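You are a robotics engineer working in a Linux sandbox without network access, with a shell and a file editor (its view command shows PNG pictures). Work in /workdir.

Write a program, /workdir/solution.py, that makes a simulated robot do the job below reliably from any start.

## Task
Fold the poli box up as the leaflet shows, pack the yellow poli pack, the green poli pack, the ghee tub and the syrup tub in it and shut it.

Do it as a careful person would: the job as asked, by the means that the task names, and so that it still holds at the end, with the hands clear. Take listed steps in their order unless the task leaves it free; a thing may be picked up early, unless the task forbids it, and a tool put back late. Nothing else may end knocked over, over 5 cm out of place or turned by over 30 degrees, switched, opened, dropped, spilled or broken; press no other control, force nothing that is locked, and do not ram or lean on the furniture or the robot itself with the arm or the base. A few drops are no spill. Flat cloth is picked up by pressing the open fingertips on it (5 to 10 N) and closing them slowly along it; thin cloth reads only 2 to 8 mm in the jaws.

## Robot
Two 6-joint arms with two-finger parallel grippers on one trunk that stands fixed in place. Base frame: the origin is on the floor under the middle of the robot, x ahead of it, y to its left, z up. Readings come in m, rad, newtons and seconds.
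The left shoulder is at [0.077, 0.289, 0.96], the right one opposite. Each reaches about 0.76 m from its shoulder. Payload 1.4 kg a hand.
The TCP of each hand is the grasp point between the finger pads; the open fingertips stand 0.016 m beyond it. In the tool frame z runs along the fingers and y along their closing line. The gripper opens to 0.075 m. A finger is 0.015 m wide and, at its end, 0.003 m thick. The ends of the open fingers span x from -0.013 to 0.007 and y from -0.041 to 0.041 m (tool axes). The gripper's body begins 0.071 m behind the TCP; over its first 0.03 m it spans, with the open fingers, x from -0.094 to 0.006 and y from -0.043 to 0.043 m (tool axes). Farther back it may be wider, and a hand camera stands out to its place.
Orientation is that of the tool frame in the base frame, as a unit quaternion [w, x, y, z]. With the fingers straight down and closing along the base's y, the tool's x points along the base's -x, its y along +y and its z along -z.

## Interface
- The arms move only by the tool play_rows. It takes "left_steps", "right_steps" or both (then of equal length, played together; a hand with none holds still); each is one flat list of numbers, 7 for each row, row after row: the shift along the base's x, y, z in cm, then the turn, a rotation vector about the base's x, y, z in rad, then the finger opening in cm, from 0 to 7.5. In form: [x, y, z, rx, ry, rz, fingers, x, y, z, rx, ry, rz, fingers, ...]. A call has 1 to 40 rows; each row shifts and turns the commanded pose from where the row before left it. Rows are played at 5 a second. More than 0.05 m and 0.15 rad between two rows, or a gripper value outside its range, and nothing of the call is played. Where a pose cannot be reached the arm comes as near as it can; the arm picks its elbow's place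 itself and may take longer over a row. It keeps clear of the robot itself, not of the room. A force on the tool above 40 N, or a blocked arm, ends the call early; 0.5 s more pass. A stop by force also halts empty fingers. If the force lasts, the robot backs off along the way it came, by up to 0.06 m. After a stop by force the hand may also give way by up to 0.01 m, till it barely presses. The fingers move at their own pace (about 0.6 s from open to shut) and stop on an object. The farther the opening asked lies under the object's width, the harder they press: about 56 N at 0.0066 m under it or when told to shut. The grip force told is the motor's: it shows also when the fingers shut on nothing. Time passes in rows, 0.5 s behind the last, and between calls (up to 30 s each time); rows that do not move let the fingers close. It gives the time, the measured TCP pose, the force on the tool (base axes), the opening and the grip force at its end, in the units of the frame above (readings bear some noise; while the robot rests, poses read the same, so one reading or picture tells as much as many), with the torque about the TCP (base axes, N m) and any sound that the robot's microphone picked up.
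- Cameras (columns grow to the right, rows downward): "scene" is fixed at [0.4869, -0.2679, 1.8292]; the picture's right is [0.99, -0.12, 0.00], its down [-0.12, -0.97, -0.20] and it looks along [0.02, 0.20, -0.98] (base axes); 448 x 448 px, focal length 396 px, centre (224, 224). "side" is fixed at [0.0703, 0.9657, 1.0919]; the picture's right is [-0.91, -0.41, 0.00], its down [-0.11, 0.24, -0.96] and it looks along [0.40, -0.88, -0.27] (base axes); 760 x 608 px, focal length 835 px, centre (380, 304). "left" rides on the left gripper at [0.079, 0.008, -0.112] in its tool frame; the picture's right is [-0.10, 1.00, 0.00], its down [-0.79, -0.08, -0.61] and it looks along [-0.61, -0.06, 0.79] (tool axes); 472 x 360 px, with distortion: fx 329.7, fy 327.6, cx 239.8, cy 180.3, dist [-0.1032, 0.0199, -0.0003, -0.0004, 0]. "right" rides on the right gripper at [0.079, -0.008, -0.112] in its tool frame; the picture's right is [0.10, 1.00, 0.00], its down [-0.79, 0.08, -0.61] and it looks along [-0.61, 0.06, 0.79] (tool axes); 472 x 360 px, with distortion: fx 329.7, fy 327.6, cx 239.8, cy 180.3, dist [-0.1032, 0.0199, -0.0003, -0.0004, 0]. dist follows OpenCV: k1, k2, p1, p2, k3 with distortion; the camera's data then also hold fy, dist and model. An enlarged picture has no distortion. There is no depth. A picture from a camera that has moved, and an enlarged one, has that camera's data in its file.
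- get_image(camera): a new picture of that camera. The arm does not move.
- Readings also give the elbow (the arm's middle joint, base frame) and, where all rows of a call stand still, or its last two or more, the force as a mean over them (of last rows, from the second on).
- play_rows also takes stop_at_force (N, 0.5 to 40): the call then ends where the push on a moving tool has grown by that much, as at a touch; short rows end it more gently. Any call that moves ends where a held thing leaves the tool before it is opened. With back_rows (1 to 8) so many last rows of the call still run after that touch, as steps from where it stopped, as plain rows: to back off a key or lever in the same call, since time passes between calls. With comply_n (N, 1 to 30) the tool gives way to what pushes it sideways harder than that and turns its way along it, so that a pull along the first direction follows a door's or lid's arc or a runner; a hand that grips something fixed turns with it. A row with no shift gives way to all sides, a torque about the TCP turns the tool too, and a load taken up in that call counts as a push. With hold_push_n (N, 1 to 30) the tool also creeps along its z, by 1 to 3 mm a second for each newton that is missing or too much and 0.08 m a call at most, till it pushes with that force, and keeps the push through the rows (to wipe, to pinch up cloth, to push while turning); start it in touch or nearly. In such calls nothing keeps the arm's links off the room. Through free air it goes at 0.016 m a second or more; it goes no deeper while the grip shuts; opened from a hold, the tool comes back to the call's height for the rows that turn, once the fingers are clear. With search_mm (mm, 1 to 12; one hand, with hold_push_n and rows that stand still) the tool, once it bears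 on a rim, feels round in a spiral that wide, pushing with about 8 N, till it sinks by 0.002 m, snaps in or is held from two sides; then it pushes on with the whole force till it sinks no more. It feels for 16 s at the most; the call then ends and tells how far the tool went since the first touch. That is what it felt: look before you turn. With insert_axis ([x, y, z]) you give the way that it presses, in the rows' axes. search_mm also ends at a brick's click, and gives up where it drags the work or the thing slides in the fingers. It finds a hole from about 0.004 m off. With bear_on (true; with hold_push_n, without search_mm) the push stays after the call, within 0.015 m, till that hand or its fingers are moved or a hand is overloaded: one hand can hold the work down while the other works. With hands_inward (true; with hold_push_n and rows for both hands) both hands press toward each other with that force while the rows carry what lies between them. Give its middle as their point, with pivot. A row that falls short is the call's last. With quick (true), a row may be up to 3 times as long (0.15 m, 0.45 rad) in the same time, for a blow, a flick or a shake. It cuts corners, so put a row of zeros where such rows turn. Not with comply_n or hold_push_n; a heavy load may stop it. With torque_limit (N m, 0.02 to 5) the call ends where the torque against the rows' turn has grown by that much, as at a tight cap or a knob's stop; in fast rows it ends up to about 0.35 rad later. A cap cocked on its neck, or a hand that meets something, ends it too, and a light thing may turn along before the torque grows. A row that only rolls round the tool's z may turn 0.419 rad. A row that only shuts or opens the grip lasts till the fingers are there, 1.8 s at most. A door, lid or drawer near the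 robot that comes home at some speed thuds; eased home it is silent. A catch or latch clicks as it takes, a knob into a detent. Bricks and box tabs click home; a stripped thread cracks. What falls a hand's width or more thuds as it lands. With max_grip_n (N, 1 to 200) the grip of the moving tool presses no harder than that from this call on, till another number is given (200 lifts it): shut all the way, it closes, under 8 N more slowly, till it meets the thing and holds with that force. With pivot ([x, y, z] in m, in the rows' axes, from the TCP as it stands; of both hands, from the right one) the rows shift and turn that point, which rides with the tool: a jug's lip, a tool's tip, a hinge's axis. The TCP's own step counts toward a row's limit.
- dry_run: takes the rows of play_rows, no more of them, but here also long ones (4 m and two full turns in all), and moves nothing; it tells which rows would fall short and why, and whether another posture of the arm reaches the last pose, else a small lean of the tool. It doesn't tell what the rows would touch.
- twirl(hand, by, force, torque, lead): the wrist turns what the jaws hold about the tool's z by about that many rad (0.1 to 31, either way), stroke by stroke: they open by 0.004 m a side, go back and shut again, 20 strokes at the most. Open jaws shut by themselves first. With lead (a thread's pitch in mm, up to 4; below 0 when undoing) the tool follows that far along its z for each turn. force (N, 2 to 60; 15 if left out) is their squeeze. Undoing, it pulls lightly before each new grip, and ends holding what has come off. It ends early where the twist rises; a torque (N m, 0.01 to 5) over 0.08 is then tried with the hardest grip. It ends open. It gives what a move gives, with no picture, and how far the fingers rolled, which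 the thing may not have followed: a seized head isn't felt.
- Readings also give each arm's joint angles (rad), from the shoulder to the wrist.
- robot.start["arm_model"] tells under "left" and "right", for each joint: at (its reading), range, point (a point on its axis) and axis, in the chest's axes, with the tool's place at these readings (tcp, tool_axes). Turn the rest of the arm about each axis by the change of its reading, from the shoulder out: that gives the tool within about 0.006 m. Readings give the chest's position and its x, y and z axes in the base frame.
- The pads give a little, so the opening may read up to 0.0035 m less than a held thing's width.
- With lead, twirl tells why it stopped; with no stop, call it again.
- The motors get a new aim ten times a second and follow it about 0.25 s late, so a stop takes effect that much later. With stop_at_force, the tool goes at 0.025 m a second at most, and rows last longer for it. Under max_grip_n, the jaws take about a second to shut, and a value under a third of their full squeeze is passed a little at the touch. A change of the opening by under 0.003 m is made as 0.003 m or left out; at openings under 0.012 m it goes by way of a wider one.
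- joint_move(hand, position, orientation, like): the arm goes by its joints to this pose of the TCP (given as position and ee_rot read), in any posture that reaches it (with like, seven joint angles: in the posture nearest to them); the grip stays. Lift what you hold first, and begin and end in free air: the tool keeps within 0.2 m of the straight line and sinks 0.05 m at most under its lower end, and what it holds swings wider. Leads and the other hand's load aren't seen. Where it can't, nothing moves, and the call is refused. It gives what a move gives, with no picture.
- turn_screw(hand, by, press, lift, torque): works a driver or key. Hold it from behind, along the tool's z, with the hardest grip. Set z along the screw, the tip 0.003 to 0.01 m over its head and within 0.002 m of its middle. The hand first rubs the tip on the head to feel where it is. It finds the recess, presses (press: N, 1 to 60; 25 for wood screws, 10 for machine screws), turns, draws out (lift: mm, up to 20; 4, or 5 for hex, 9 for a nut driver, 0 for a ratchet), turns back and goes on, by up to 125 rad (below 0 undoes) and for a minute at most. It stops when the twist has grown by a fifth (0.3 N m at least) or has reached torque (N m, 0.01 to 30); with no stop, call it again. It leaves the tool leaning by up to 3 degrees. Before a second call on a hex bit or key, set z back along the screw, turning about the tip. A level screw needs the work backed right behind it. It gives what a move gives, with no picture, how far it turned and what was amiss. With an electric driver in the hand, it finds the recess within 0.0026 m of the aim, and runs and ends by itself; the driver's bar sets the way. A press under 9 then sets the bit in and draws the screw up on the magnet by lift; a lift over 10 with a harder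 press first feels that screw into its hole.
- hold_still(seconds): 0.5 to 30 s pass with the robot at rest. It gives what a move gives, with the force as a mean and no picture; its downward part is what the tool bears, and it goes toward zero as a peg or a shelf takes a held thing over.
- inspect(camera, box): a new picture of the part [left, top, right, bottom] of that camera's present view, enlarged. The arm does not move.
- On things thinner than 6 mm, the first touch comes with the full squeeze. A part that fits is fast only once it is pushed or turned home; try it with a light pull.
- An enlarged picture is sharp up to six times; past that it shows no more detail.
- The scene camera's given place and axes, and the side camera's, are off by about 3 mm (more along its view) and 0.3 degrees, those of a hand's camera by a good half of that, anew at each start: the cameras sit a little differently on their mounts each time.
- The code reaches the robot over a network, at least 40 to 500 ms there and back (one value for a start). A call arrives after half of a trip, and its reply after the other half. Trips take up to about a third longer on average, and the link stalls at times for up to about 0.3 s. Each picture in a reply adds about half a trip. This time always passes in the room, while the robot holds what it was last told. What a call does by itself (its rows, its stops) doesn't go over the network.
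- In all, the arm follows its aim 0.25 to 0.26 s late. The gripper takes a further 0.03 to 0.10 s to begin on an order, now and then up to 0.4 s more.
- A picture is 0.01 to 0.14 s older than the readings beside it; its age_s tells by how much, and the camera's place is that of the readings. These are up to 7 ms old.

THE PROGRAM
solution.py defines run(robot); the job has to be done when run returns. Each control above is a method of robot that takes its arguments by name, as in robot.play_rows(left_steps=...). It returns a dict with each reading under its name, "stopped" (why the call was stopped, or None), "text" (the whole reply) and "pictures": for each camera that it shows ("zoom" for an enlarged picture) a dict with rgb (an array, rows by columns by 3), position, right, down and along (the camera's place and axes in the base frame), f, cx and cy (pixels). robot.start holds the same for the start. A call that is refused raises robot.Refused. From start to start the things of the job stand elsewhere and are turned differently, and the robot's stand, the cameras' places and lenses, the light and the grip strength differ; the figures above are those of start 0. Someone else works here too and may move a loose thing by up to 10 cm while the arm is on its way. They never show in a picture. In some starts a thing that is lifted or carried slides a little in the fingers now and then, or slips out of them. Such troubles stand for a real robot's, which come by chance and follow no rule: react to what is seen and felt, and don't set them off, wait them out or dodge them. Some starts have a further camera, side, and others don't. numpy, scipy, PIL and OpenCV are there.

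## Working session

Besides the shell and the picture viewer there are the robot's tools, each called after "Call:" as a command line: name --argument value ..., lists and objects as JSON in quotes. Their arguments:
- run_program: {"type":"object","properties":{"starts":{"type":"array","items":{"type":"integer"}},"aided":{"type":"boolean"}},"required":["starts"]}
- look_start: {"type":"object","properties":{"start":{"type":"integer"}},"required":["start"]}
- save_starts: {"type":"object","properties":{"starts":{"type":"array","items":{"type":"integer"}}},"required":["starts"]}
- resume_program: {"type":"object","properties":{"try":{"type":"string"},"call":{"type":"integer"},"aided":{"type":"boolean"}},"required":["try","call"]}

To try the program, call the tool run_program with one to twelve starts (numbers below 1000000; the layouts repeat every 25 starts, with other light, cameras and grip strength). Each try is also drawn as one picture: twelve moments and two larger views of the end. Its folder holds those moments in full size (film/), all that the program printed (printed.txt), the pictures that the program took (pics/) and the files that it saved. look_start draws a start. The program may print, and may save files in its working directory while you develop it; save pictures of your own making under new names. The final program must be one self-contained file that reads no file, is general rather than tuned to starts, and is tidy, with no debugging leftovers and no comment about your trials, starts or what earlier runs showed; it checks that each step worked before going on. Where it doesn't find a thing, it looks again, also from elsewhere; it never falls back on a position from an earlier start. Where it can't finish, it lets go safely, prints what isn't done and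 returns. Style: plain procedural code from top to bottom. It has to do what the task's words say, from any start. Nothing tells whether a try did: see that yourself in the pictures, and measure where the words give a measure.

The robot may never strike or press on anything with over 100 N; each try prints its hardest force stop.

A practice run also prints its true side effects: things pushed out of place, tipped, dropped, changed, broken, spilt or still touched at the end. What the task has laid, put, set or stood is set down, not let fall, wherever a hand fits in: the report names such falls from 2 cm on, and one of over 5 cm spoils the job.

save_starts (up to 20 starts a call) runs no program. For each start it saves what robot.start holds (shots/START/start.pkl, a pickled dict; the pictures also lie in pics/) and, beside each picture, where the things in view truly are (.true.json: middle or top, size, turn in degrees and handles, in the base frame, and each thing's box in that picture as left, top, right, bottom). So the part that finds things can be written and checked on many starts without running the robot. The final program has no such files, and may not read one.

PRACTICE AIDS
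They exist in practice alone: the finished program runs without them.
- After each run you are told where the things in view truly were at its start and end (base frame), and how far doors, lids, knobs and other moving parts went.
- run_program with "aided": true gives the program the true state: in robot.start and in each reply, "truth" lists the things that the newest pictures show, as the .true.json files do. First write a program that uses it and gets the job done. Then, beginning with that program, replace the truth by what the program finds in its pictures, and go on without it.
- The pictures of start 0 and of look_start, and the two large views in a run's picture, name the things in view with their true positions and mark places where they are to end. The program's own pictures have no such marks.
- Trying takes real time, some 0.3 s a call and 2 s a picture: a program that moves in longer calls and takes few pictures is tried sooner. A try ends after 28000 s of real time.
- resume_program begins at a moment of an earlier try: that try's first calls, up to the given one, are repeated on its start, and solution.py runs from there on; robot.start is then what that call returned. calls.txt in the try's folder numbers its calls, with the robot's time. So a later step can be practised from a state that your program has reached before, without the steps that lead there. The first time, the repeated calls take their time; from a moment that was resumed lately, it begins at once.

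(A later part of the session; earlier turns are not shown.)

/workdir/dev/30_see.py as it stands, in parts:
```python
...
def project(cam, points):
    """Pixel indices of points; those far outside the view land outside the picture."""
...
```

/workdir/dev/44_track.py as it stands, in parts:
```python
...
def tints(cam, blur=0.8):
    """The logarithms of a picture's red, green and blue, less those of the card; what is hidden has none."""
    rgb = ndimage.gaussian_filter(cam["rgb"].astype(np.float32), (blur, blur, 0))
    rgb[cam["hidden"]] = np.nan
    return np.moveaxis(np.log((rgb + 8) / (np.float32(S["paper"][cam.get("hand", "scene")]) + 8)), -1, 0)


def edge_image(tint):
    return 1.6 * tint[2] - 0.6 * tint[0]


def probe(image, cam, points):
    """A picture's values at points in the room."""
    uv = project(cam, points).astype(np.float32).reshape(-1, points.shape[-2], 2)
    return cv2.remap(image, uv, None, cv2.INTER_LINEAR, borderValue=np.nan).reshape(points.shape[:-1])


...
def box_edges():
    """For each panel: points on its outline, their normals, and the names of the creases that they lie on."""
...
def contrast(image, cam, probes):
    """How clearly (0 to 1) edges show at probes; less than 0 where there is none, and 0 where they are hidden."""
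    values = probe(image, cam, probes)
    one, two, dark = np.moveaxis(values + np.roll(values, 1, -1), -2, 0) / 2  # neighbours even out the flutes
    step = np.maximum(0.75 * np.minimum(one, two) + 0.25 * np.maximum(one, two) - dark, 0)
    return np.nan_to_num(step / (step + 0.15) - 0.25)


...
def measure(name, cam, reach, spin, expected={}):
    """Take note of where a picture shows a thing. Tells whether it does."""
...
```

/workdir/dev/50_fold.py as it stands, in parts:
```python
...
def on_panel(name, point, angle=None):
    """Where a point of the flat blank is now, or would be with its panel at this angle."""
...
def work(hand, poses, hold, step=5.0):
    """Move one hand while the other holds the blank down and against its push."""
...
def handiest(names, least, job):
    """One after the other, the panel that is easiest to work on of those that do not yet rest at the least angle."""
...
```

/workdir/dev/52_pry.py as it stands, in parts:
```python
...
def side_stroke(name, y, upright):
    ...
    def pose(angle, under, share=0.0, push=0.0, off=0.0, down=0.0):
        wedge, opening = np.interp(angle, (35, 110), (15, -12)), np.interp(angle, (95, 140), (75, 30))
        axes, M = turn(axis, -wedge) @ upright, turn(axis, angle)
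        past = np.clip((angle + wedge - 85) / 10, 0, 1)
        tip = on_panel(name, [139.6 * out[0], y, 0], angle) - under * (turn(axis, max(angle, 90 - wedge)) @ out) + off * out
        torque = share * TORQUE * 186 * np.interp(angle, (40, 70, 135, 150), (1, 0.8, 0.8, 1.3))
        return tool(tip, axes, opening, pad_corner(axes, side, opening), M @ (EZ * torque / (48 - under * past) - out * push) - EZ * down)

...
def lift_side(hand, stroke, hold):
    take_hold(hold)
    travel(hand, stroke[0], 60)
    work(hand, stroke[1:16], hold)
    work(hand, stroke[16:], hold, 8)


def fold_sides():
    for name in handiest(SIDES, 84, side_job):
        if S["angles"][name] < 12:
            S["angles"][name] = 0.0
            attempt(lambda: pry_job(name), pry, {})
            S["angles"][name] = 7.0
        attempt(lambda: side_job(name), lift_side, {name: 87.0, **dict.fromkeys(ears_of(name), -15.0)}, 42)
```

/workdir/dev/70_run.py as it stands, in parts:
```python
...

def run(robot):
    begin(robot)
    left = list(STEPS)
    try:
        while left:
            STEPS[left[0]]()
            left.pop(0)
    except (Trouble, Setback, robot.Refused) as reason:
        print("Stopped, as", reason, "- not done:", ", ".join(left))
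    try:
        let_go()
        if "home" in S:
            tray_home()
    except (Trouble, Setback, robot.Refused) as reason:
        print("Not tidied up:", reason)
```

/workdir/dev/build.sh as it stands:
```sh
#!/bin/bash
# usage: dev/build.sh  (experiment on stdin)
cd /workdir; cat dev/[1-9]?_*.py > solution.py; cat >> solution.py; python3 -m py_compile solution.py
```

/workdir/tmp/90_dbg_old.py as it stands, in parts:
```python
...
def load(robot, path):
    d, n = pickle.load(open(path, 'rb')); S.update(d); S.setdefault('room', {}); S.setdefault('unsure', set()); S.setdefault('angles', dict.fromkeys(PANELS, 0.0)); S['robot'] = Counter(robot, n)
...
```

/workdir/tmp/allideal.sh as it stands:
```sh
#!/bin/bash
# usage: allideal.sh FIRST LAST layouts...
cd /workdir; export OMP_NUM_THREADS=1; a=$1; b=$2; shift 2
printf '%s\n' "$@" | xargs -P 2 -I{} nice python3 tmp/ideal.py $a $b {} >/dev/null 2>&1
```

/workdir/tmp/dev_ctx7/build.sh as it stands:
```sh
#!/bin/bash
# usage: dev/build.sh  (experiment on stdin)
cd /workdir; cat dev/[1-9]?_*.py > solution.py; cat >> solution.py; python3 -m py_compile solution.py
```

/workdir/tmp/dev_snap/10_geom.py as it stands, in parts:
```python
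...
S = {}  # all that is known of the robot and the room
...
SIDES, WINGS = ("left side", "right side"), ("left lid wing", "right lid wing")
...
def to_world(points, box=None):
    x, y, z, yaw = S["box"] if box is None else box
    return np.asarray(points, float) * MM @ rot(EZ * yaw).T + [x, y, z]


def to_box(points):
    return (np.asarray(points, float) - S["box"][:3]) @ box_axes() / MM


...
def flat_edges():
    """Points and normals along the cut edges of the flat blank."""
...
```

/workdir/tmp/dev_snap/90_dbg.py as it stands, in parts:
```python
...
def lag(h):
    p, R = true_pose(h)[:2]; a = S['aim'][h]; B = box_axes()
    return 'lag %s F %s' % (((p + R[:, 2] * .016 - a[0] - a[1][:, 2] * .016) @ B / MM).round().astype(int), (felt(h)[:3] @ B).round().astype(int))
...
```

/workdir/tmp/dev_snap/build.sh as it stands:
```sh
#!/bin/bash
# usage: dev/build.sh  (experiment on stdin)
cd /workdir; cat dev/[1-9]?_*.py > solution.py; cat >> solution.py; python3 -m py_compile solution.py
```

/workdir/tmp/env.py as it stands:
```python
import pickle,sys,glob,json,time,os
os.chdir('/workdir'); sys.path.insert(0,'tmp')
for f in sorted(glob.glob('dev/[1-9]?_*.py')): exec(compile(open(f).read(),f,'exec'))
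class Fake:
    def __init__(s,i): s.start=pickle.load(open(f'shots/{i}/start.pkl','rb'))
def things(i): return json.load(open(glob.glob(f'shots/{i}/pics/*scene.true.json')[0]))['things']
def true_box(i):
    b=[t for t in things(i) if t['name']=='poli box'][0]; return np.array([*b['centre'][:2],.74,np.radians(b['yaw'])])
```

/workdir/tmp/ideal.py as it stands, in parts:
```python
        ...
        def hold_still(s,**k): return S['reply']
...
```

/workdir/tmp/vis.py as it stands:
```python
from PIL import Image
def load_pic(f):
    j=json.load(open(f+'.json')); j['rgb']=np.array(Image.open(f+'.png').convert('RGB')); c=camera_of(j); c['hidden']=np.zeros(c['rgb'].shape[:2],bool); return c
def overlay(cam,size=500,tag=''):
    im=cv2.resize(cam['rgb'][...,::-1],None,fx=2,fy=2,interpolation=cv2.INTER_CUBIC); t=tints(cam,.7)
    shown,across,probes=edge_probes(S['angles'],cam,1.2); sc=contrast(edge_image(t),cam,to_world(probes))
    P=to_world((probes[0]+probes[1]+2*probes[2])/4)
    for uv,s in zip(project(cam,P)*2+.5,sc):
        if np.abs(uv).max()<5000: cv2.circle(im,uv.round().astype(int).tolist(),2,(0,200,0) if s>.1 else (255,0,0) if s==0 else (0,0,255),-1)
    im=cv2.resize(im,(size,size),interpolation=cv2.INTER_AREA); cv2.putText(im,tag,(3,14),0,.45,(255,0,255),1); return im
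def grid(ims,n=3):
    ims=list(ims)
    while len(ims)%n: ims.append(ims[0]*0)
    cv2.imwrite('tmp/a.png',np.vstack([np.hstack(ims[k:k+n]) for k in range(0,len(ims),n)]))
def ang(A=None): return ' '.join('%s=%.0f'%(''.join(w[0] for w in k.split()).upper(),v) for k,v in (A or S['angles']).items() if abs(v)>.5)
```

```bash
cd /workdir; cat tmp/90_dbg_old.py | sed -n 1,200p | grep -n -i -A12 "truth" | head -90; cat tmp/ideal/3.txt | tail -30; python3 - <<'E'
import json,glob
T=json.load(open(glob.glob('shots/0/pics/*scene.true.json')[0]))
for t in T['things']: print(json.dumps(t)[:330])
E
du -sh runs; df -h /workdir | tail -1
```

```text
29:    T = r.get('truth', [])
30-    b = [t for t in T if t['name'] == 'poli box']
31-    print(tag, '#%d' % S['robot'].n, ' '.join(f"{SHORT(t['name'])}={t['now']:.0f}" for t in T if 'now' in t and abs(t['now']) > .6), [(to_box(t['centre']).round(), round(t['yaw'] - np.degrees(S['box'][3]), 1), t['tilt']) for t in b])
32-def side(at=None, size=None):
33-    at, size = at or S.get('look', (0, 0, 40)), size or S.get('size', 0.3)
34-    c = camera_of(S['side']); P = to_world(at); u = project(c, P); s = size / 2 * c['f'] / ((P - c['position']) @ c['axes'][:, 2])
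35-    H, W = c['rgb'].shape[:2]; s = min(s, H / 2 - 1); u = np.clip(u, s, [W - s, H - s])
36-    return S['robot'].inspect(camera='side', box=[int(u[0] - s), int(u[1] - s), int(u[0] + s), int(u[1] + s)])
37-def show(h, tag=''):
38-    p, R = true_pose(h)[:2]; a = S['aim'][h]; B = box_axes()
39-    print(tag, h[0], 'tip', to_box(p + R[:, 2] * TIP * MM), 'lag', (p - a[0]) @ B / MM, 'rot', np.degrees(rotvec(R @ a[1].T)) @ B, 'F', felt(h)[:3] @ B, 'gap %.1f' % (S['reply'][h + '_finger_gap'] / MM), S['reply']['stopped'] or '', [l for l in S['reply']['text'].split('\n') if 'sound' in l or 'click' in l or 'short' in l] or '')
40-def setup(robot):
41-    begin(Counter(robot)); S['room'] = {}; S['angles'] = dict.fromkeys(PANELS, 0.0); S['side'] = robot.start['pictures'].get('side')
--
58:def truth(cam='scene'):
59-    if cam == 'scene': scene_picture(to_world([[-150, -200, 0], [150, -200, 0], [-150, 200, 0], [150, 200, 0]])); r = S['robot'].last
60-    elif cam == 'side': r = side()
61-    else: r = S['robot'].get_image(camera=cam)
62:    return r.get('truth', [])
63-def tsync(tag='', cam='side'):
64:    T = truth(cam); b = [t for t in T if t['name'] == 'poli box']
65-    if b:
66-        v = np.r_[b[0]['centre'][:2], 0, np.radians(b[0]['yaw'])]
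67-        if 'toff' not in S: S['toff'] = S['box'] - v
68-        old = S['box'].copy(); S['box'] = v + S['toff']
69-        d = (S['box'] - old) * [1000, 1000, 1000, 57.3]
70-    print(tag, '#%d' % S['robot'].n, ' '.join(f"{SHORT(t['name'])}={t['now']:.0f}" for t in T if 'now' in t and t['name'][9:] in PANELS and abs(t['now'] - S['angles'][t['name'][9:]]) > .9), ('moved', d[[0, 1, 3]].round().tolist(), 'tilt', b[0]['tilt']) if b and (np.abs(d).max() > 1.1 or b[0]['tilt']) else '')
71-    return {t['name'][9:]: t['now'] for t in T if 'now' in t}
72-def fp(panel, p, **ang):
73-    A = {n: 0.0 for n in PANELS}; A.update({k.replace('_', ' '): v for k, v in ang.items()})
74-    R, t = panel_frames(A)[panel]; return R @ np.array(p, float) + t
75-def check(h, poses, tag=''):
76-    r = [inverse(h, *p[:2])[1] for p in poses]
--
127:    T=truth('side' if S.get('side') else 'scene'); return ' '.join(f"{SHORT(t['name'])}={t['now']:.0f}" for t in T if 'now' in t)
128-def goto(x,y,yaw):
129-    box=np.array([x*MM,y*MM,S['box'][2],np.radians(yaw)]); o=plan(lambda: drag_job(box))[1]; drag(o,S['box'],box); S['box']=box; park(o[1]); ts('  dragged','scene')
130-def do_roll(name,job,end,dwell=0.5):
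131-    m, w, hold = ready(job); print(name, round(m), desc(w), desc(hold)); h = w[1]; come, fold, back, go = w[3]
132-    take_hold(hold); travel(h, come[0], 80); move(h, come[1], step=8); play({h: [come[2]] * 4}); ts('  g%.1f' % gap(h))
133-    move(h, *fold, step=10); S['robot'].hold_still(seconds=dwell); ts('  g%.1f ' % gap(h) + lag(h)); move(h, *back, step=10); play({h: [go[0]] * 3}); ts('  open'); move(h, go[1], step=12)
134-    S['angles'][name]=springs_back_to(end); ts('  off')
135-    park(h); park(hold[1]); ts('rest')
136:def goods_truth():
137:    r=S['robot'].get_image(camera='scene'); S.setdefault('goods',{}); T=[t for t in r['truth'] if t['name'] in('poli pack','ghee tub','syrup tub')]
138-    for t in T:
139-        v=np.r_[t['centre'],np.radians(t['yaw'])]+S['toff']*[1,1,0,1]; v[2]-=t['size'][2]/2; n=t['name']
140-        if n=='poli pack':
141-            pk=[a for a in T if a['name']=='poli pack']; tb=[np.array(a['centre']) for a in T if a['name']!='poli pack']
142-            if 'yellow poli pack' in S['goods'] and S.get('gmode'): n=min(('yellow poli pack','green poli pack'),key=lambda k:np.linalg.norm(S['goods'][k][:2]-v[:2]))
143-            else: n='yellow poli pack' if t is max(pk,key=lambda a:np.linalg.norm(np.array(a['centre'])-np.mean(tb,0))) else 'green poli pack'
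144-        S['goods'][n]=v
145-    print('  goods',{k[:2]:(to_box(v[:3]).round().tolist(),round(np.degrees(v[3]-S['box'][3]))) for k,v in S['goods'].items()},[t.get('tilt') for t in T])
146-def do_pack(name):
147-    m,pick,place=pack_plan(name); print(name,m,desc(pick),desc(place),pick[3],place[3]); h=pick[1]; S['quarters']=[place[3][1]]
148-    S['gmode']=1; above,grip=pick[2]; travel(h,above); f0=felt(h); move(h,grip,step=8); play({h:[(*grip[:2],0.,NO_LOAD)]*7},max_grip_n=12); print('  gap %.1f grip %.1f'%(gap(h),S['reply'][h+'_finger_force']))
149-    move(h,(*above[:2],0.,NO_LOAD),step=10); print('  gap %.1f'%gap(h),lag(h),felt(h)[:3],f0[:3])
--
151:    play({h:[grip]*3},max_grip_n=200); move(h,above,step=8); S['goods'][name]=goal(name,place[3][1]); park(h); goods_truth()
152-def tray_to(x,y,yaw):
153-    t=np.array([x*MM,y*MM,S['box'][2],np.radians(yaw)]); b=S['room'].pop('tray'); r=rank(rim_options(t),panels()); print('tray',r[0][0],desc(r[0][1])); S['room']['tray']=b
154-    drag(r[0][1],S['tray'],t); set_tray(t); park(r[0][1][1])
155-    for k,v in S['goods'].items(): pass
setback: there is no room for it
pry left side
  merit 70 l c0 [-112, 0, 1] t3 r-27 None
lift_side left side
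setback: there is no room for it
pry left side
  merit 70 l c0 [-112, 0, 1] t3 r-27 None
lift_side left side
setback: there is no room for it
pry left side
  merit 70 l c0 [-112, 0, 1] t3 r-27 None
lift_side left side
setback: there is no room for it
pry left side
  merit 70 l c0 [-112, 0, 1] t3 r-27 None
lift_side left side
setback: there is no room for it
pry left side
  merit 70 l c0 [-112, 0, 1] t3 r-27 None
lift_side left side
setback: there is no room for it
pry left side
  merit 70 l c0 [-112, 0, 1] t3 r-27 None
lift_side left side
setback: there is no room for it
pry left side
  merit 70 l c0 [-112, 0, 1] t3 r-27 None
lift_side left side
setback: there is no room for it
TROUBLE the left side will not stay folded
{"name": "poli box", "centre": [0.373, 0.09, 0.741], "size": [0.183, 0.193, 0.003], "yaw": 49.0, "tilt": 0, "foot_top_z": [0.74, 0.743], "box": [123, 151, 215, 227]}
{"name": "poli pack", "centre": [0.678, -0.099, 0.757], "size": [0.125, 0.046, 0.026], "yaw": -55.0, "tilt": 0, "foot_top_z": [0.744, 0.77], "box": [264, 212, 307, 256]}
{"name": "poli box inside", "top": [0.372, 0.091, 0.743], "size": [0.156, 0.156], "yaw": 49.0}
{"name": "poli pack", "centre": [0.612, -0.145, 0.757], "size": [0.125, 0.046, 0.026], "yaw": -55.0, "tilt": 0, "foot_top_z": [0.744, 0.77], "box": [243, 231, 285, 275]}
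{"name": "ghee tub", "centre": [0.516, -0.156, 0.759], "size": [0.042, 0.042, 0.031], "yaw": -55.0, "tilt": 0, "foot_top_z": [0.744, 0.775], "box": [222, 252, 238, 268]}
{"name": "syrup tub", "centre": [0.568, -0.23, 0.759], "size": [0.042, 0.042, 0.031], "yaw": -55.0, "tilt": 0, "foot_top_z": [0.744, 0.775], "box": [244, 278, 260, 294]}
{"name": "poli box back wall", "centre": [0.282, 0.17, 0.741], "moves": "turns", "axis": [0.66, 0.75, 0.0], "pivot": [0.3, 0.154, 0.741], "now": -0.0, "shut_open": [90.0, 0.0], "box": [110, 155, 149, 189]}
{"name": "poli box left side", "centre": [0.297, 0.003, 0.741], "moves": "turns", "axis": [-0.75, 0.66, 0.0], "pivot": [0.313, 0.021, 0.741], "now": 0.0, "shut_open": [90.0, 0.0], "box": [114, 190, 178, 233]}
{"name": "poli box left back ear", "centre": [0.207, 0.082, 0.741], "handles": [[0.198, 0.103, 0.741]], "moves": "turns", "axis": [0.66, 0.75, 0.0], "pivot": [0.227, 0.064, 0.741], "now": 0.0, "shut_open": [90.0, 0.0], "box": [101, 181, 123, 203]}
{"name": "poli box right side", "centre": [0.449, 0.178, 0.741], "moves": "turns", "axis": [0.75, -0.66, 0.0], "pivot": [0.433, 0.159, 0.741], "now": 0.0, "shut_open": [90.0, 0.0], "box": [178, 136, 224, 174]}
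{"name": "poli box right back ear", "centre": [0.358, 0.256, 0.741], "handles": [[0.34, 0.267, 0.741]], "moves": "turns", "axis": [0.66, 0.75, 0.0], "pivot": [0.379, 0.239, 0.741], "now": 0.0, "shut_open": [90.0, 0.0]}
{"name": "poli box front wall", "centre": [0.464, 0.011, 0.741], "moves": "turns", "axis": [-0.66, -0.75, 0.0], "pivot": [0.446, 0.027, 0.741], "now": -0.0, "shut_open": [90.0, 0.0], "box": [179, 175, 229, 237]}
{"name": "poli box left front ear", "centre": [0.39, -0.077, 0.741], "handles": [[0.413, -0.085, 0.741]], "moves": "turns", "axis": [-0.66, -0.75, 0.0], "pivot": [0.367, -0.059, 0.741], "now": -0.0, "shut_open": [90.0, 0.0], "box": [173, 227, 194, 249]}
{"name": "poli box lid", "centre": [0.195, 0.245, 0.741], "moves": "turns", "axis": [0.66, 0.75, 0.0], "pivot": [0.264, 0.185, 0.741], "now": 0.0, "shut_open": [90.0, 0.0], "box": [86, 106, 128, 179]}
{"name": "poli box wall top", "centre": [0.485, -0.007, 0.741], "moves": "turns", "axis": [-0.66, -0.75, 0.0], "pivot": [0.482, -0.005, 0.741], "now": -0.0, "shut_open": [90.0, 0.0], "box": [193, 185, 230, 237]}
{"name": "poli box left lid wing", "centre": [0.123, 0.168, 0.741], "handles": [[0.106, 0.165, 0.741]], "moves": "turns", "axis": [-0.75, 0.66, 0.0], "pivot": [0.138, 0.18, 0.741], "now": 0.0, "shut_open": [90.0, 0.0], "box": [89, 165, 109, 182]}
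1.2G	runs
/dev/vda        252G  2.8G   79G   4% /
```

```bash
cd /workdir; (P=1 nohup tmp/allideal.sh 0 7 3 5 6 7 8 9 10 11 12 13 14 15 16 17 18 19 20 21 22 23 24 1 2 4 >/dev/null 2>&1 &)
```

```text
(no output)
```

Call:
run_program --starts '[0]' --aided true

```text
start 0: the program ran to its end; ended at 606 s after 136 calls; force stops 0; side effects: none; picture: runs/077_start0/film.png
truly, at the start (base frame, m): poli box middle [0.373, 0.09, 0.741], turned 49.0 degrees; poli pack middle [0.678, -0.099, 0.757], turned -55.0 degrees; poli box inside top [0.372, 0.091, 0.743], turned 49.0 degrees; poli pack middle [0.612, -0.145, 0.757], turned -55.0 degrees; ghee tub middle [0.516, -0.156, 0.759], turned -55.0 degrees; syrup tub middle [0.568, -0.23, 0.759], turned -55.0 degrees; poli box back wall middle [0.282, 0.17, 0.741], turned to -0.0 degrees (shut 90.0, open 0.0); poli box left side middle [0.297, 0.003, 0.741], turned to 0.0 degrees (shut 90.0, open 0.0); poli box left back ear middle [0.207, 0.082, 0.741], turned to 0.0 degrees (shut 90.0, open 0.0); poli box right side middle [0.449, 0.178, 0.741], turned to 0.0 degrees (shut 90.0, open 0.0); poli box right back ear middle [0.358, 0.256, 0.741], turned to 0.0 degrees (shut 90.0, open 0.0); poli box front wall middle [0.464, 0.011, 0.741], turned to -0.0 degrees (shut 90.0, open 0.0); poli box left front ear middle [0.39, -0.077, 0.741], turned to -0.0 degrees (shut 90.0, open 0.0); poli box lid middle [0.195, 0.245, 0.741], turned to 0.0 degrees (shut 90.0, open 0.0); poli box wall top middle [0.485, -0.007, 0.741], turned to -0.0 degrees (shut 90.0, open 0.0); poli box left lid wing middle [0.123, 0.168, 0.741], turned to 0.0 degrees (shut 90.0, open 0.0)
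truly, at the end (base frame, m): poli box middle [0.343, 0.116, 0.741], turned 53.0 degrees; poli pack middle [0.678, -0.099, 0.757], turned -55.0 degrees; poli box inside top [0.342, 0.117, 0.743], turned 53.0 degrees; poli pack middle [0.612, -0.145, 0.757], turned -55.0 degrees; ghee tub middle [0.516, -0.156, 0.759], turned -55.0 degrees; syrup tub middle [0.568, -0.23, 0.759], turned -55.0 degrees
truly, parts that move: poli box back wall turns from 90 (shut) to 0 (open) degrees: -0 at the start, -0 to 0.1 on the way, 0.1 at the end; poli box left side turns from 90 (shut) to 0 (open) degrees: 0 at the start, 0 to 142.6 on the way, 84.5 at the end; poli box left back ear turns from 90 (shut) to 0 (open) degrees: 0 at the start, -17.1 to 0 on the way, -6.1 at the end; poli box right side turns from 90 (shut) to 0 (open) degrees: 0 at the start, 0 to 0.3 on the way, 0.3 at the end; poli box right back ear turns from 90 (shut) to 0 (open) degrees: 0 at the start, 0 to 0.1 on the way, 0.1 at the end; poli box front wall turns from 90 (shut) to 0 (open) degrees: -0 at the start, -0 to 0.1 on the way, 0.1 at the end; poli box left front ear turns from 90 (shut) to 0 (open) degrees: -0 at the start, -17.2 to -0 on the way, -6.1 at the end; poli box lid turns from 90 (shut) to 0 (open) degrees: 0 at the start, 0 to 0 on the way, 0 at the end
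4, 3, 90] err[-2, 0, -1]
    see GT #38 WIDE q0.82  d[-92, -7, 0] err[-1, 1, 90]
    see ST #38 WIDE q0.44  d[-40, -83, 0] err[-1, -1, 90]
@38 stage look round t=128 real=60
== fold up the sides
pry 
  ready [372, 91, 49] merit 68 l c2 [-112, -55, 1] t3 r9 None cpu 0
    see box #46 q1.00  d[-1, -1, 0] err[-1, 2, 0] 
@46 done t=164 real=71
lift_side LS=87 LFE=-15 LBE=-15
  ready [371, 91, 49] merit 46 r c7 [-100, -64, 22] t21 r70 l c10 [55, -20, 6] t21 r34 cpu 0
    see box #56 q0.99  d[-4, 3, 0] err[-1, 1, 0] LS=74 LFE=-5 LBE=-2
@56 done t=213 real=96
lift_side LS=87 LFE=-15 LBE=-15
  ready [367, 93, 49] merit 53 r c6 [-59, -29, 34] t15 r78 l c10 [55, 20, 6] t21 r32 cpu 0
    see box #66 q0.99  d[-4, 3, 0] err[-1, 1, 0] LS=77 LFE=-5 LBE=-2
@66 done t=262 real=119
lift_side LS=87 LFE=-15 LBE=-15
  ready [363, 96, 50] merit 53 r c6 [-57, -29, 33] t15 r78 l c10 [55, 20, 6] t21 r32 cpu 0
    see box #76 q1.00  d[-3, 4, 1] err[-1, 1, 0] LS=78 LFE=-5 LBE=-3
@76 done t=312 real=142
lift_side LS=87 LFE=-15 LBE=-15
  ready [360, 100, 50] merit 53 r c6 [-56, -29, 33] t15 r78 l c10 [55, 20, 6] t21 r32 cpu 0
    see box #86 q1.00  d[-3, 3, 0] err[-1, 1, -1] LS=79 LFE=-5 LBE=-3
@86 done t=361 real=167
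lift_side LS=87 LFE=-15 LBE=-15
  ready [357, 103, 50] merit 53 r c6 [-55, -29, 33] t15 r79 l c10 [55, 20, 6] t21 r32 cpu 0
    see box #96 q1.00  d[-4, 4, 0] err[-1, 1, 0] LS=79 LFE=-5 LBE=-3
@96 done t=410 real=195
lift_side LS=87 LFE=-15 LBE=-15
  ready [353, 106, 51] merit 53 r c6 [-55, -29, 33] t15 r79 l c10 [55, 20, 6] t21 r32 cpu 0
    see box #106 q1.00  d[-3, 3, 0] err[-2, 1, 0] LS=80 LFE=-7 LBE=-5
@106 done t=459 real=224
lift_side LS=87 LFE=-15 LBE=-15
  ready [350, 109, 51] merit 53 r c6 [-55, -29, 33] t16 r79 l c10 [55, 20, 6] t21 r31 cpu 0
    see box #116 q1.00  d[-3, 3, 0] err[-1, 1, 0] LS=80 LFE=-7 LBE=-4
@116 done t=508 real=252
lift_side LS=87 LFE=-15 LBE=-15
  ready [348, 112, 52] merit 53 r c6 [-55, -29, 33] t16 r79 l c10 [55, 20, 6] t21 r31 cpu 0
    see box #126 q1.00  d[-3, 2, 0] err[-1, 1, 0] LS=80 LFE=-6 LBE=-5
@126 done t=557 real=280
lift_side LS=87 LFE=-15 LBE=-15
  ready [345, 114, 52] merit 50 r c6 [-55, -29, 32] t16 r79 l c10 [55, 20, 6] t21 r31 cpu 0
    see box #136 q1.00  d[-3, 3, 0] err[-1, 2, -1] LS=80 LFE=-7 LBE=-6
@136 done t=605 real=305
Stopped, as the left side will not stay folded - not done: fold up the sides, fold in the ears, lock the front wall, fold the lid, pack the goods, shut the box
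END 136 real 305 LS=80 LFE=-7 LBE=-6
```

```bash
cd /workdir; head -14 runs/077_start0/printed.txt; cat > tmp/m.py <<'E'
exec(open('/workdir/tmp/env.py').read()); exec(open('/workdir/tmp/vis.py').read())
DBG['keep']=False
def mload(f):
    small,name,cam,reach,spin,expected,T=unz(f); S.update(small); S['edges']=box_edges(); S['flat edges']=flat_edges(); DBG['truth']=T
    class R: n=int(os.path.basename(f).split('_')[1])
    S['robot']=R(); return name,cam,reach,spin,expected
if __name__=='__main__' and len(sys.argv)>1:
    ims=[]
    for f in sys.argv[1:]:
        a=mload(f); measure(*a); ims.append(overlay(a[1],896 if len(sys.argv)==2 else 600,f[5:]))
    grid(ims,min(len(ims),2))
E
python3 tmp/m.py runs/077_start0/m_136_B.pkz
```

```text
== look round
0.98 0.89 0.85 0.82 0.89 0.83 0.88 0.76 0.43 0.61 0.98 0.92 0.94 0.99 0.88 0.98 0.89 0.85 0.82 0.89 0.85 0.87 0.76 0.81 0.91 0.97 0.92 0.94 0.99 0.88 
cal True [0, 1, 2, 2, 1, 1, 1, 1, 2, 1, 1, 2, 4, 2, 1] [372, 91, 49] z 739.7
    see tray #37 q0.97  d[-1, -1, 0]
    see YPP #38 WIDE q1.00  d[68, 48, 90] err[-3, 0, -1]
    see GPP #38 WIDE q0.76  d[4, 3, 90] err[-2, 0, -1]
    see GT #38 WIDE q0.82  d[-92, -7, 0] err[-1, 1, 90]
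    see ST #38 WIDE q0.44  d[-40, -83, 0] err[-1, -1, 90]
@38 stage look round t=128 real=60
== fold up the sides
pry 
  ready [372, 91, 49] merit 68 l c2 [-112, -55, 1] t3 r9 None cpu 0
    see box #46 q1.00  d[-1, -1, 0] err[-1, 2, 0] 
@46 done t=164 real=71
    see box #136 q1.00  d[-3, 3, 0] err[-1, 2, -1] LS=80 LFE=-7 LBE=-6
```

View /workdir/tmp/a.png

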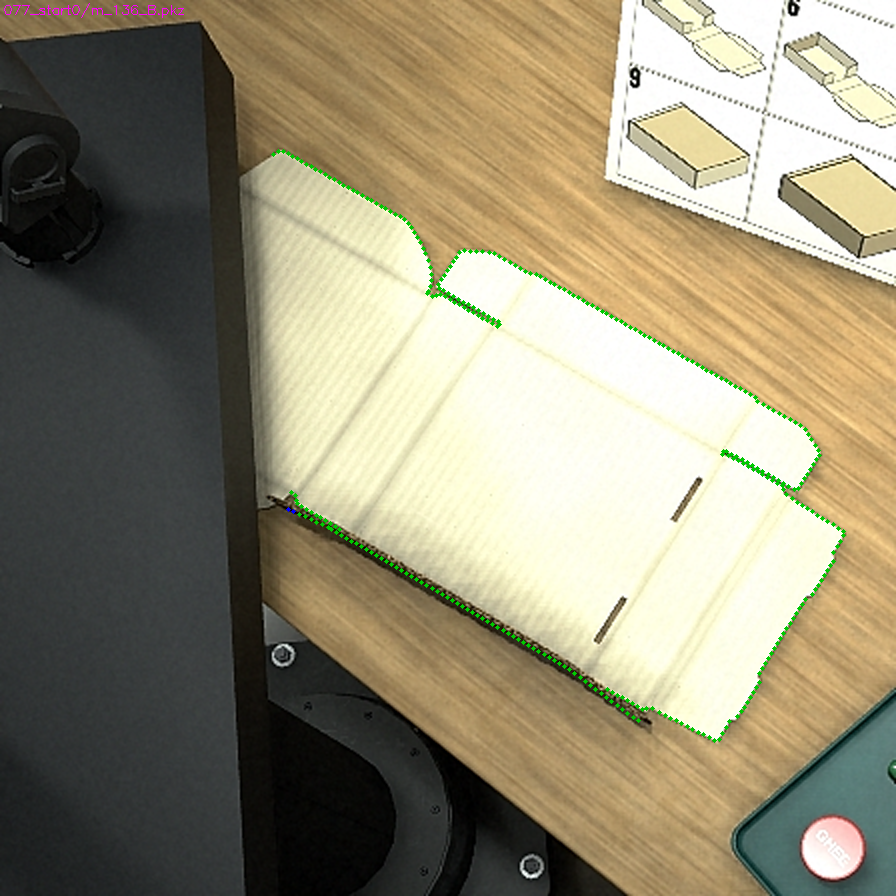

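```bash
cd /workdir; cat > tmp/t30.py <<'E'
exec(open('/workdir/tmp/m.py').read().split("if __name__")[0])
ims=[]
for f in ('runs/077_start0/m_56_B.pkz','runs/077_start0/m_136_B.pkz'):
    a=mload(f); measure(*a); cam=a[1]
    c=project(cam,to_world([-91,-60,40])).astype(int); x0,y0=c[0]-45,c[1]-40; k=8
    im=cv2.resize(cam['rgb'][y0:y0+80,x0:x0+90,::-1],None,fx=k,fy=k,interpolation=cv2.INTER_CUBIC)
    for A,col in ((75,(255,0,0)),(80,(0,255,0)),(85,(0,0,255)),(90,(255,255,0))):
        P=to_world([on_panel('left side',[-139.6,y,1.5],A) for y in range(-90,0,15)])
        for uv in project(cam,P): cv2.circle(im,((uv-[x0,y0]+.5)*k).astype(int).tolist(),2,col,-1)
    ims.append(im); print(to_box(cam['position']))
grid(ims,2)
E
python3 tmp/t30.py
```

```text
    see box #56 q0.99  d[-4, 3, 0] err[-1, 1, 0] LS=74 LFE=-5 LBE=-2
[-195.1 -326.5 1092.2]
    see box #136 q1.00  d[-3, 3, 0] err[-1, 2, -1] LS=80 LFE=-7 LBE=-6
[-217.4 -349.  1092.2]
```

View /workdir/tmp/a.png

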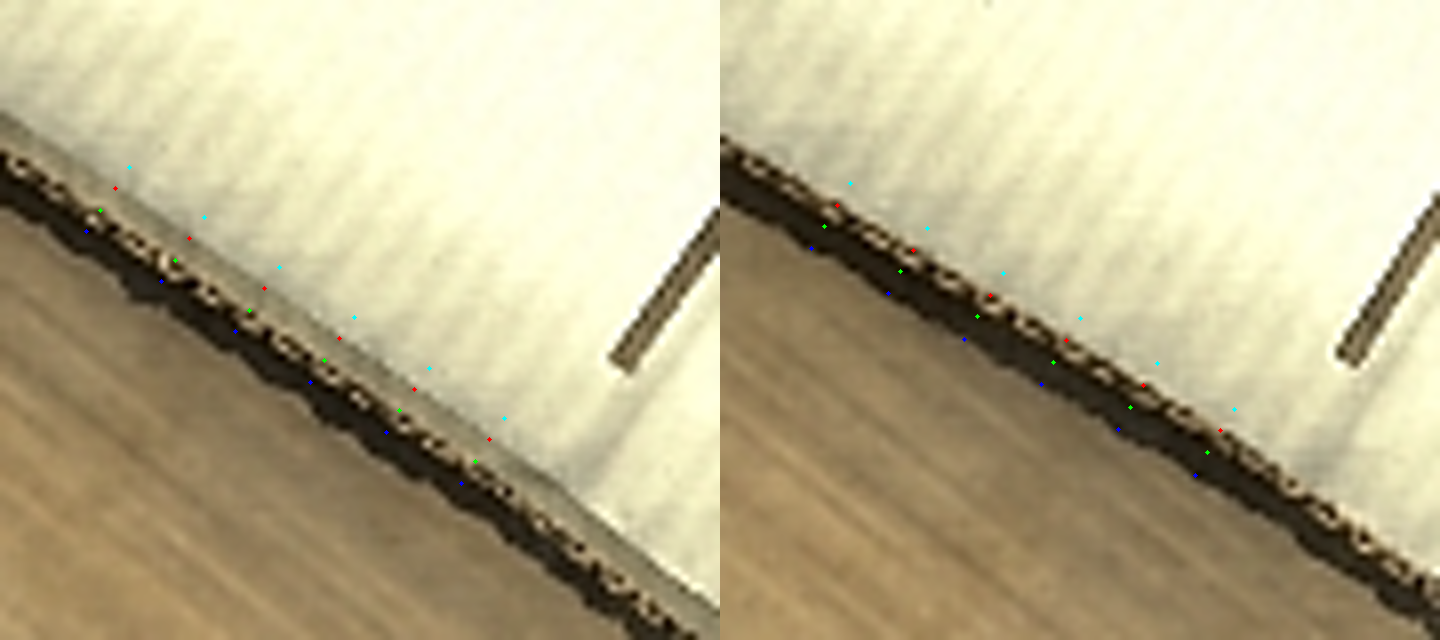

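```bash
cd /workdir; cat > tmp/t31.py <<'E'
exec(open('/workdir/tmp/m.py').read().split("if __name__")[0])
np.set_printoptions(precision=2)
for f in ('runs/077_start0/m_56_B.pkz','runs/077_start0/m_136_B.pkz'):
    a=mload(f); measure(*a); cam=a[1]; t=tints(cam,.7)
    As=np.arange(66,100,1.5); P=to_world([[on_panel('left side',[-139.6,y,1.5],A) for y in range(-90,90,2)] for A in As])
    print(As); print(probe(edge_image(t),cam,P).mean(1)); print(probe(t[2],cam,P).mean(1)); print(probe(t[0]-t[2],cam,P).mean(1))
E
python3 tmp/t31.py; cat tmp/t26.py
```

```text
    see box #56 q0.99  d[-4, 3, 0] err[-1, 1, 0] LS=74 LFE=-5 LBE=-2
[66.  67.5 69.  70.5 72.  73.5 75.  76.5 78.  79.5 81.  82.5 84.  85.5 87.  88.5 90.  91.5 93.  94.5 96.  97.5 99. ]
[-1.2  -1.21 -1.29 -1.66 -2.14 -2.33 -2.42 -2.03 -1.52 -1.16 -0.88 -0.83 -0.79 -0.63 -0.46 -0.39 -0.35 -0.33 -0.31 -0.3  -0.29 -0.27 -0.26]
[-1.01 -1.03 -1.12 -1.48 -1.92 -2.11 -2.15 -1.78 -1.32 -0.99 -0.75 -0.72 -0.7  -0.57 -0.42 -0.35 -0.32 -0.29 -0.27 -0.26 -0.24 -0.23 -0.21]
[0.31 0.29 0.27 0.31 0.37 0.38 0.45 0.42 0.34 0.28 0.21 0.18 0.15 0.1  0.07 0.06 0.06 0.06 0.07 0.07 0.08 0.08 0.08]
    see box #136 q1.00  d[-3, 3, 0] err[-1, 2, -1] LS=80 LFE=-7 LBE=-6
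[66.  67.5 69.  70.5 72.  73.5 75.  76.5 78.  79.5 81.  82.5 84.  85.5 87.  88.5 90.  91.5 93.  94.5 96.  97.5 99. ]
[-1.16 -1.19 -1.21 -1.22 -1.24 -1.38 -1.82 -2.2  -2.29 -2.45 -2.37 -1.79 -1.36 -0.85 -0.5  -0.4  -0.36 -0.35 -0.34 -0.33 -0.31 -0.3  -0.29]
[-0.97 -1.   -1.02 -1.04 -1.06 -1.2  -1.61 -1.96 -2.06 -2.17 -2.05 -1.54 -1.17 -0.74 -0.44 -0.36 -0.33 -0.31 -0.3  -0.29 -0.27 -0.26 -0.24]
[0.31 0.32 0.32 0.31 0.3  0.29 0.36 0.4  0.38 0.47 0.52 0.41 0.32 0.18 0.09 0.06 0.06 0.06 0.06 0.07 0.07 0.07 0.07]
exec(open('/workdir/tmp/env.py').read()); exec(open('/workdir/tmp/vis.py').read())
ims=[]; rng=np.random.default_rng(1)
for st,pic,exp in [('054_start0/state_ears','054_start0/pics/337',EARS[:1]),('058_start0/state_fw3','058_start0/pics/409',FRONT),('059_start0/state_tilt','059_start0/pics/411',BACK),('059_start0/state_lid','059_start0/pics/420',BACK),('072_start0/state_wings','072_start0/pics/508',WINGS),('073_start0/state_front','073_start0/pics/616',['lid flap'])]:
    d=pickle.load(open(f'runs/{st}.pkl','rb'))[0]; S.clear(); S.update(d); S['paper']={'scene':np.array([245,243,220.])}; S['edges']=box_edges(); S.setdefault('goods',{}); S['room']={}
    cam=corrected(load_pic(f'runs/{pic}_zoom')); b0=S['box'].copy(); print(pic,ang())
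    e={k:S['angles'][k]+8 for k in exp}; S['angles'].update({k:0 for k in exp}); S['box']=b0+rng.uniform(-1,1,4)*[.015,.015,0,.08]
    t=time.time(); q=track_box(cam,e,.028,8); print('   q %.2f'%q,((S['box']-b0)*[1000,1000,0,57.3])[[0,1,3]],'      ',ang(),'%.1fs'%(time.time()-t)); ims.append(overlay(cam))
grid(ims)
```

```bash
cd /workdir; python3 - <<'E'
def sub(f,a,b):
    s=open(f).read(); assert a in s,(f,a); open(f,'w').write(s.replace(a,b))
sub('dev/44_track.py','''    return 1.6 * tint[2] - 0.6 * tint[0]''','''    """Pale card against wood and cut edges; shadows count no darker than those."""
    return np.maximum(1.6 * tint[2] - 0.6 * tint[0], -1.5)''')
sub('dev/44_track.py','''np.maximum(0.75 * np.minimum(one, two) + 0.25 * np.maximum(one, two) - dark, 0)''','''np.maximum((one + two) / 2 - dark, 0)''')
sub('dev/90_dbg.py','''def run(robot):
    try: _run''','''@wrap('work')
def _(f, hand, *a): f(hand, *a); print('      work', lag(hand)) if 'sent' in S and DBG['keep'] else 0
def run(robot):
    sys.stdout = open('log.txt', 'w', buffering=1)
    try: _run''')
sub('dev/90_dbg.py','''    load(robot, path); names''','''    sys.stdout = open('log.txt', 'w', buffering=1)
    load(robot, path); names''')
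E
python3 tmp/m.py runs/077_start0/m_{56,66,136}_B.pkz; sed -i "s/S.update(d); S\['paper'\]/S.update(d); S['cal']['scene']=S['cal']['scene']; S['paper']/" tmp/t26.py; python3 tmp/t26.py; tail -n2 tmp/ideal/{3,5,6,7,8,9}.txt
```

```text
    see box #56 q1.00  d[-5, 3, 0] err[-1, 1, 0] LS=77 LFE=-5 LBE=-4
    see box #66 q0.98  d[-4, 3, 0] err[-1, 1, 0] LS=81 LFE=-10 LBE=-5
    see box #136 q1.00  d[-3, 3, 0] err[-1, 2, -1] LS=83 LFE=-10 LBE=-4
054_start0/pics/337 LS=87 RS=86 LFE=84 RFE=84 LBE=84 RBE=85 BW=1
   q 0.97 [ 0.4 -1.5 -0.3]        LS=87 RS=86 LFE=84 RFE=83 LBE=85 RBE=85 BW=1 0.3s
058_start0/pics/409 LS=90 RS=89 LFE=90 RFE=90 LBE=84 RBE=85 FW=90 WT=79 IW=100
   q 0.61 [ 4.4 -5.4 -0.2]        LS=90 RS=88 LFE=91 RFE=90 LBE=84 RBE=85 FW=96 WT=91 IW=109 0.9s
059_start0/pics/411 LS=89 RS=89 LFE=90 RFE=90 LBE=84 RBE=84 FW=90 WT=79 IW=100 BW=32
   q 0.25 [ 33.5 -30.4  -1.6]        LS=90 RS=90 LFE=90 RFE=90 LBE=84 RBE=84 FW=89 WT=79 IW=100 BW=93 L=9 0.7s
059_start0/pics/420 LS=89 RS=89 LFE=90 RFE=90 LBE=84 RBE=84 FW=90 WT=79 IW=100 BW=21 L=17
   q 0.88 [8.6 4.  1.6]        LS=89 RS=88 LFE=90 RFE=90 LBE=84 RBE=84 FW=90 WT=79 IW=100 BW=2 L=-1 0.6s
072_start0/pics/508 LS=89 RS=89 LFE=90 RFE=90 LBE=85 RBE=85 FW=90 WT=79 IW=100 BW=41 L=14 LLW=93 RLW=93 LF=-8
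   q 0.10 [  9.2 -24.9  -7.4]        LS=89 RS=89 LFE=90 RFE=90 LBE=85 RBE=85 FW=90 WT=79 IW=100 BW=41 L=14 LLW=46 RLW=81 LF=-8 0.6s
073_start0/pics/616 LS=89 RS=89 LFE=90 RFE=90 LBE=84 RBE=85 FW=90 WT=79 IW=100 BW=39 L=14 LLW=93 RLW=93 LF=50
   q 0.88 [-0.8  0.1 -0.2]        LS=93 RS=89 LFE=90 RFE=90 LBE=84 RBE=85 FW=89 WT=79 IW=100 BW=38 L=13 LLW=93 RLW=93 LF=57 0.4s
==> tmp/ideal/3.txt <==
setback: there is no room for it
TROUBLE the left side will not stay folded

==> tmp/ideal/5.txt <==
  slide tray [679, -234, 42] -> [679, -234, 42]
TROUBLE the yellow poli pack is not packed

==> tmp/ideal/6.txt <==
  slide tray [679, -223, 62] -> [679, -223, 62]
TROUBLE the yellow poli pack is not packed

==> tmp/ideal/7.txt <==
-- tray_home 0s rows 4263
DONE 7

==> tmp/ideal/8.txt <==
-- tray_home 0s rows 4159
DONE 8

==> tmp/ideal/9.txt <==
  slide tray [718, -217, 122] -> [718, -217, 122]
TROUBLE the yellow poli pack is not packed
```

View /workdir/tmp/a.png

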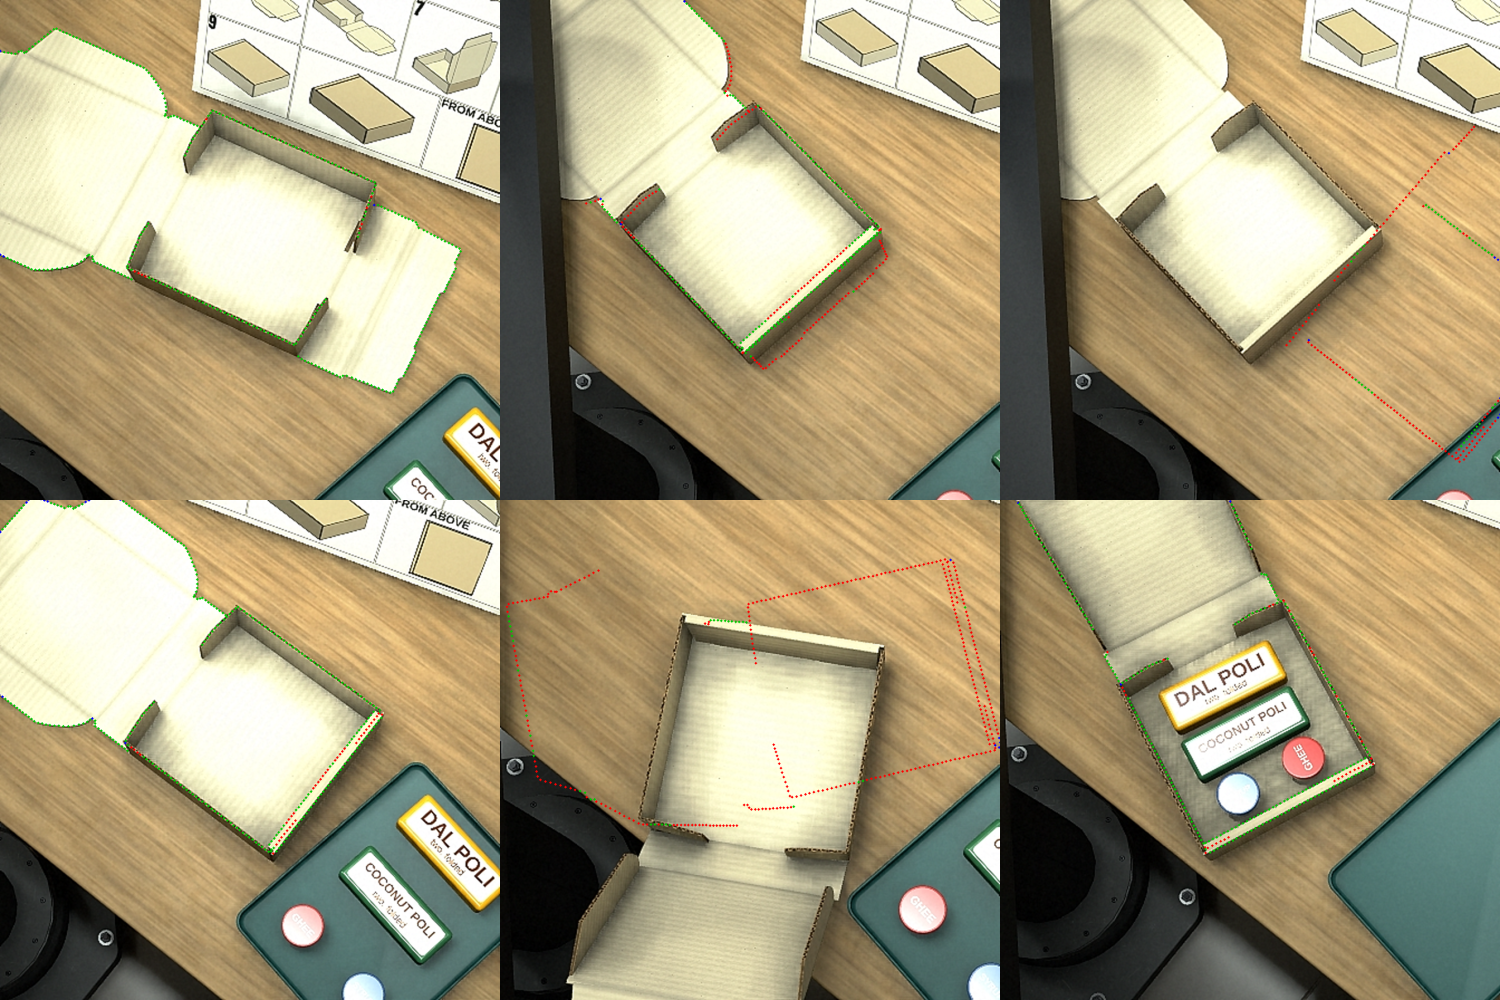

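```bash
cd /workdir; python3 - <<'E'
def sub(f,a,b):
    s=open(f).read(); assert a in s,(f,a); open(f,'w').write(s.replace(a,b))
sub('dev/52_pry.py','(1, 0.8, 0.8, 1.3))','(1, 0.8, 0.9, 1.6))')
sub('dev/52_pry.py','''    work(hand, stroke[1:16], hold)
''','''    work(hand, stroke[1:16], hold)
    S["reply"] = S["robot"].hold_still(seconds=3)
''')
sub('dev/52_pry.py','handiest(SIDES, 84, side_job)','handiest(SIDES, 82, side_job)')
E
dev/build.sh </dev/null; cat tmp/ideal/5.txt | tail -22; head -20 tmp/ideal/3.txt
```

```text
push_lid BW=40 L=16
  ready [453, 25, 162] merit 48 r c2 [0, 314, 130] t19 r49 l c3 [0, -30, 6] t21 r35 cpu 1
roll_wing LLW=93 LF=-7
  slide box [453, 25, 162] -> [453, 45, 152]
  ready [453, 45, 152] merit 68 r c2 [-119, 217, 156] t34 r26 l c0 [50, -20, 5] t0 r0 cpu 2
roll_wing RLW=93 LF=-7
  slide box [453, 45, 152] -> [493, 25, 82]
  ready [493, 25, 82] merit 65 l c0 [119, 217, 156] t35 r93 r c2 [0, 20, 6] t21 r-5 cpu 2
pinch_and_turn LF=50
  ready [493, 25, 82] merit 53 r c7 [-40, 246, 197] t49 r-26 l c0 [50, 20, 5] t0 r0 cpu 1
-- fold_lid 7s rows 3461
  slide box [493, 25, 82] -> [453, 5, 82]
  slide tray [679, -234, 42] -> [679, -234, 42]
  slide box [453, 5, 82] -> [453, 5, 82]
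  slide tray [679, -234, 42] -> [679, -234, 42]
  slide box [453, 5, 82] -> [453, 5, 82]
  slide tray [679, -234, 42] -> [679, -234, 42]
  slide box [453, 5, 82] -> [453, 5, 82]
  slide tray [679, -234, 42] -> [679, -234, 42]
  slide box [453, 5, 82] -> [453, 5, 82]
  slide tray [679, -234, 42] -> [679, -234, 42]
TROUBLE the yellow poli pack is not packed
=== layout 3 [401, 271, 36] [615, -28, 32]
pry 
  ready [401, 271, 36] merit 70 l c0 [-112, 0, 1] t3 r-27 None cpu 0
lift_side LS=87 LFE=-15 LBE=-15
  slide tray [615, -28, 32] -> [655, -128, 52]
setback: there is no room for it
pry 
  ready [401, 271, 36] merit 70 l c0 [-112, 0, 1] t3 r-27 None cpu 0
lift_side LS=87 LFE=-15 LBE=-15
setback: there is no room for it
pry 
  ready [401, 271, 36] merit 70 l c0 [-112, 0, 1] t3 r-27 None cpu 0
lift_side LS=87 LFE=-15 LBE=-15
setback: there is no room for it
pry 
  ready [401, 271, 36] merit 70 l c0 [-112, 0, 1] t3 r-27 None cpu 0
lift_side LS=87 LFE=-15 LBE=-15
setback: there is no room for it
pry 
  ready [401, 271, 36] merit 70 l c0 [-112, 0, 1] t3 r-27 None cpu 0
```

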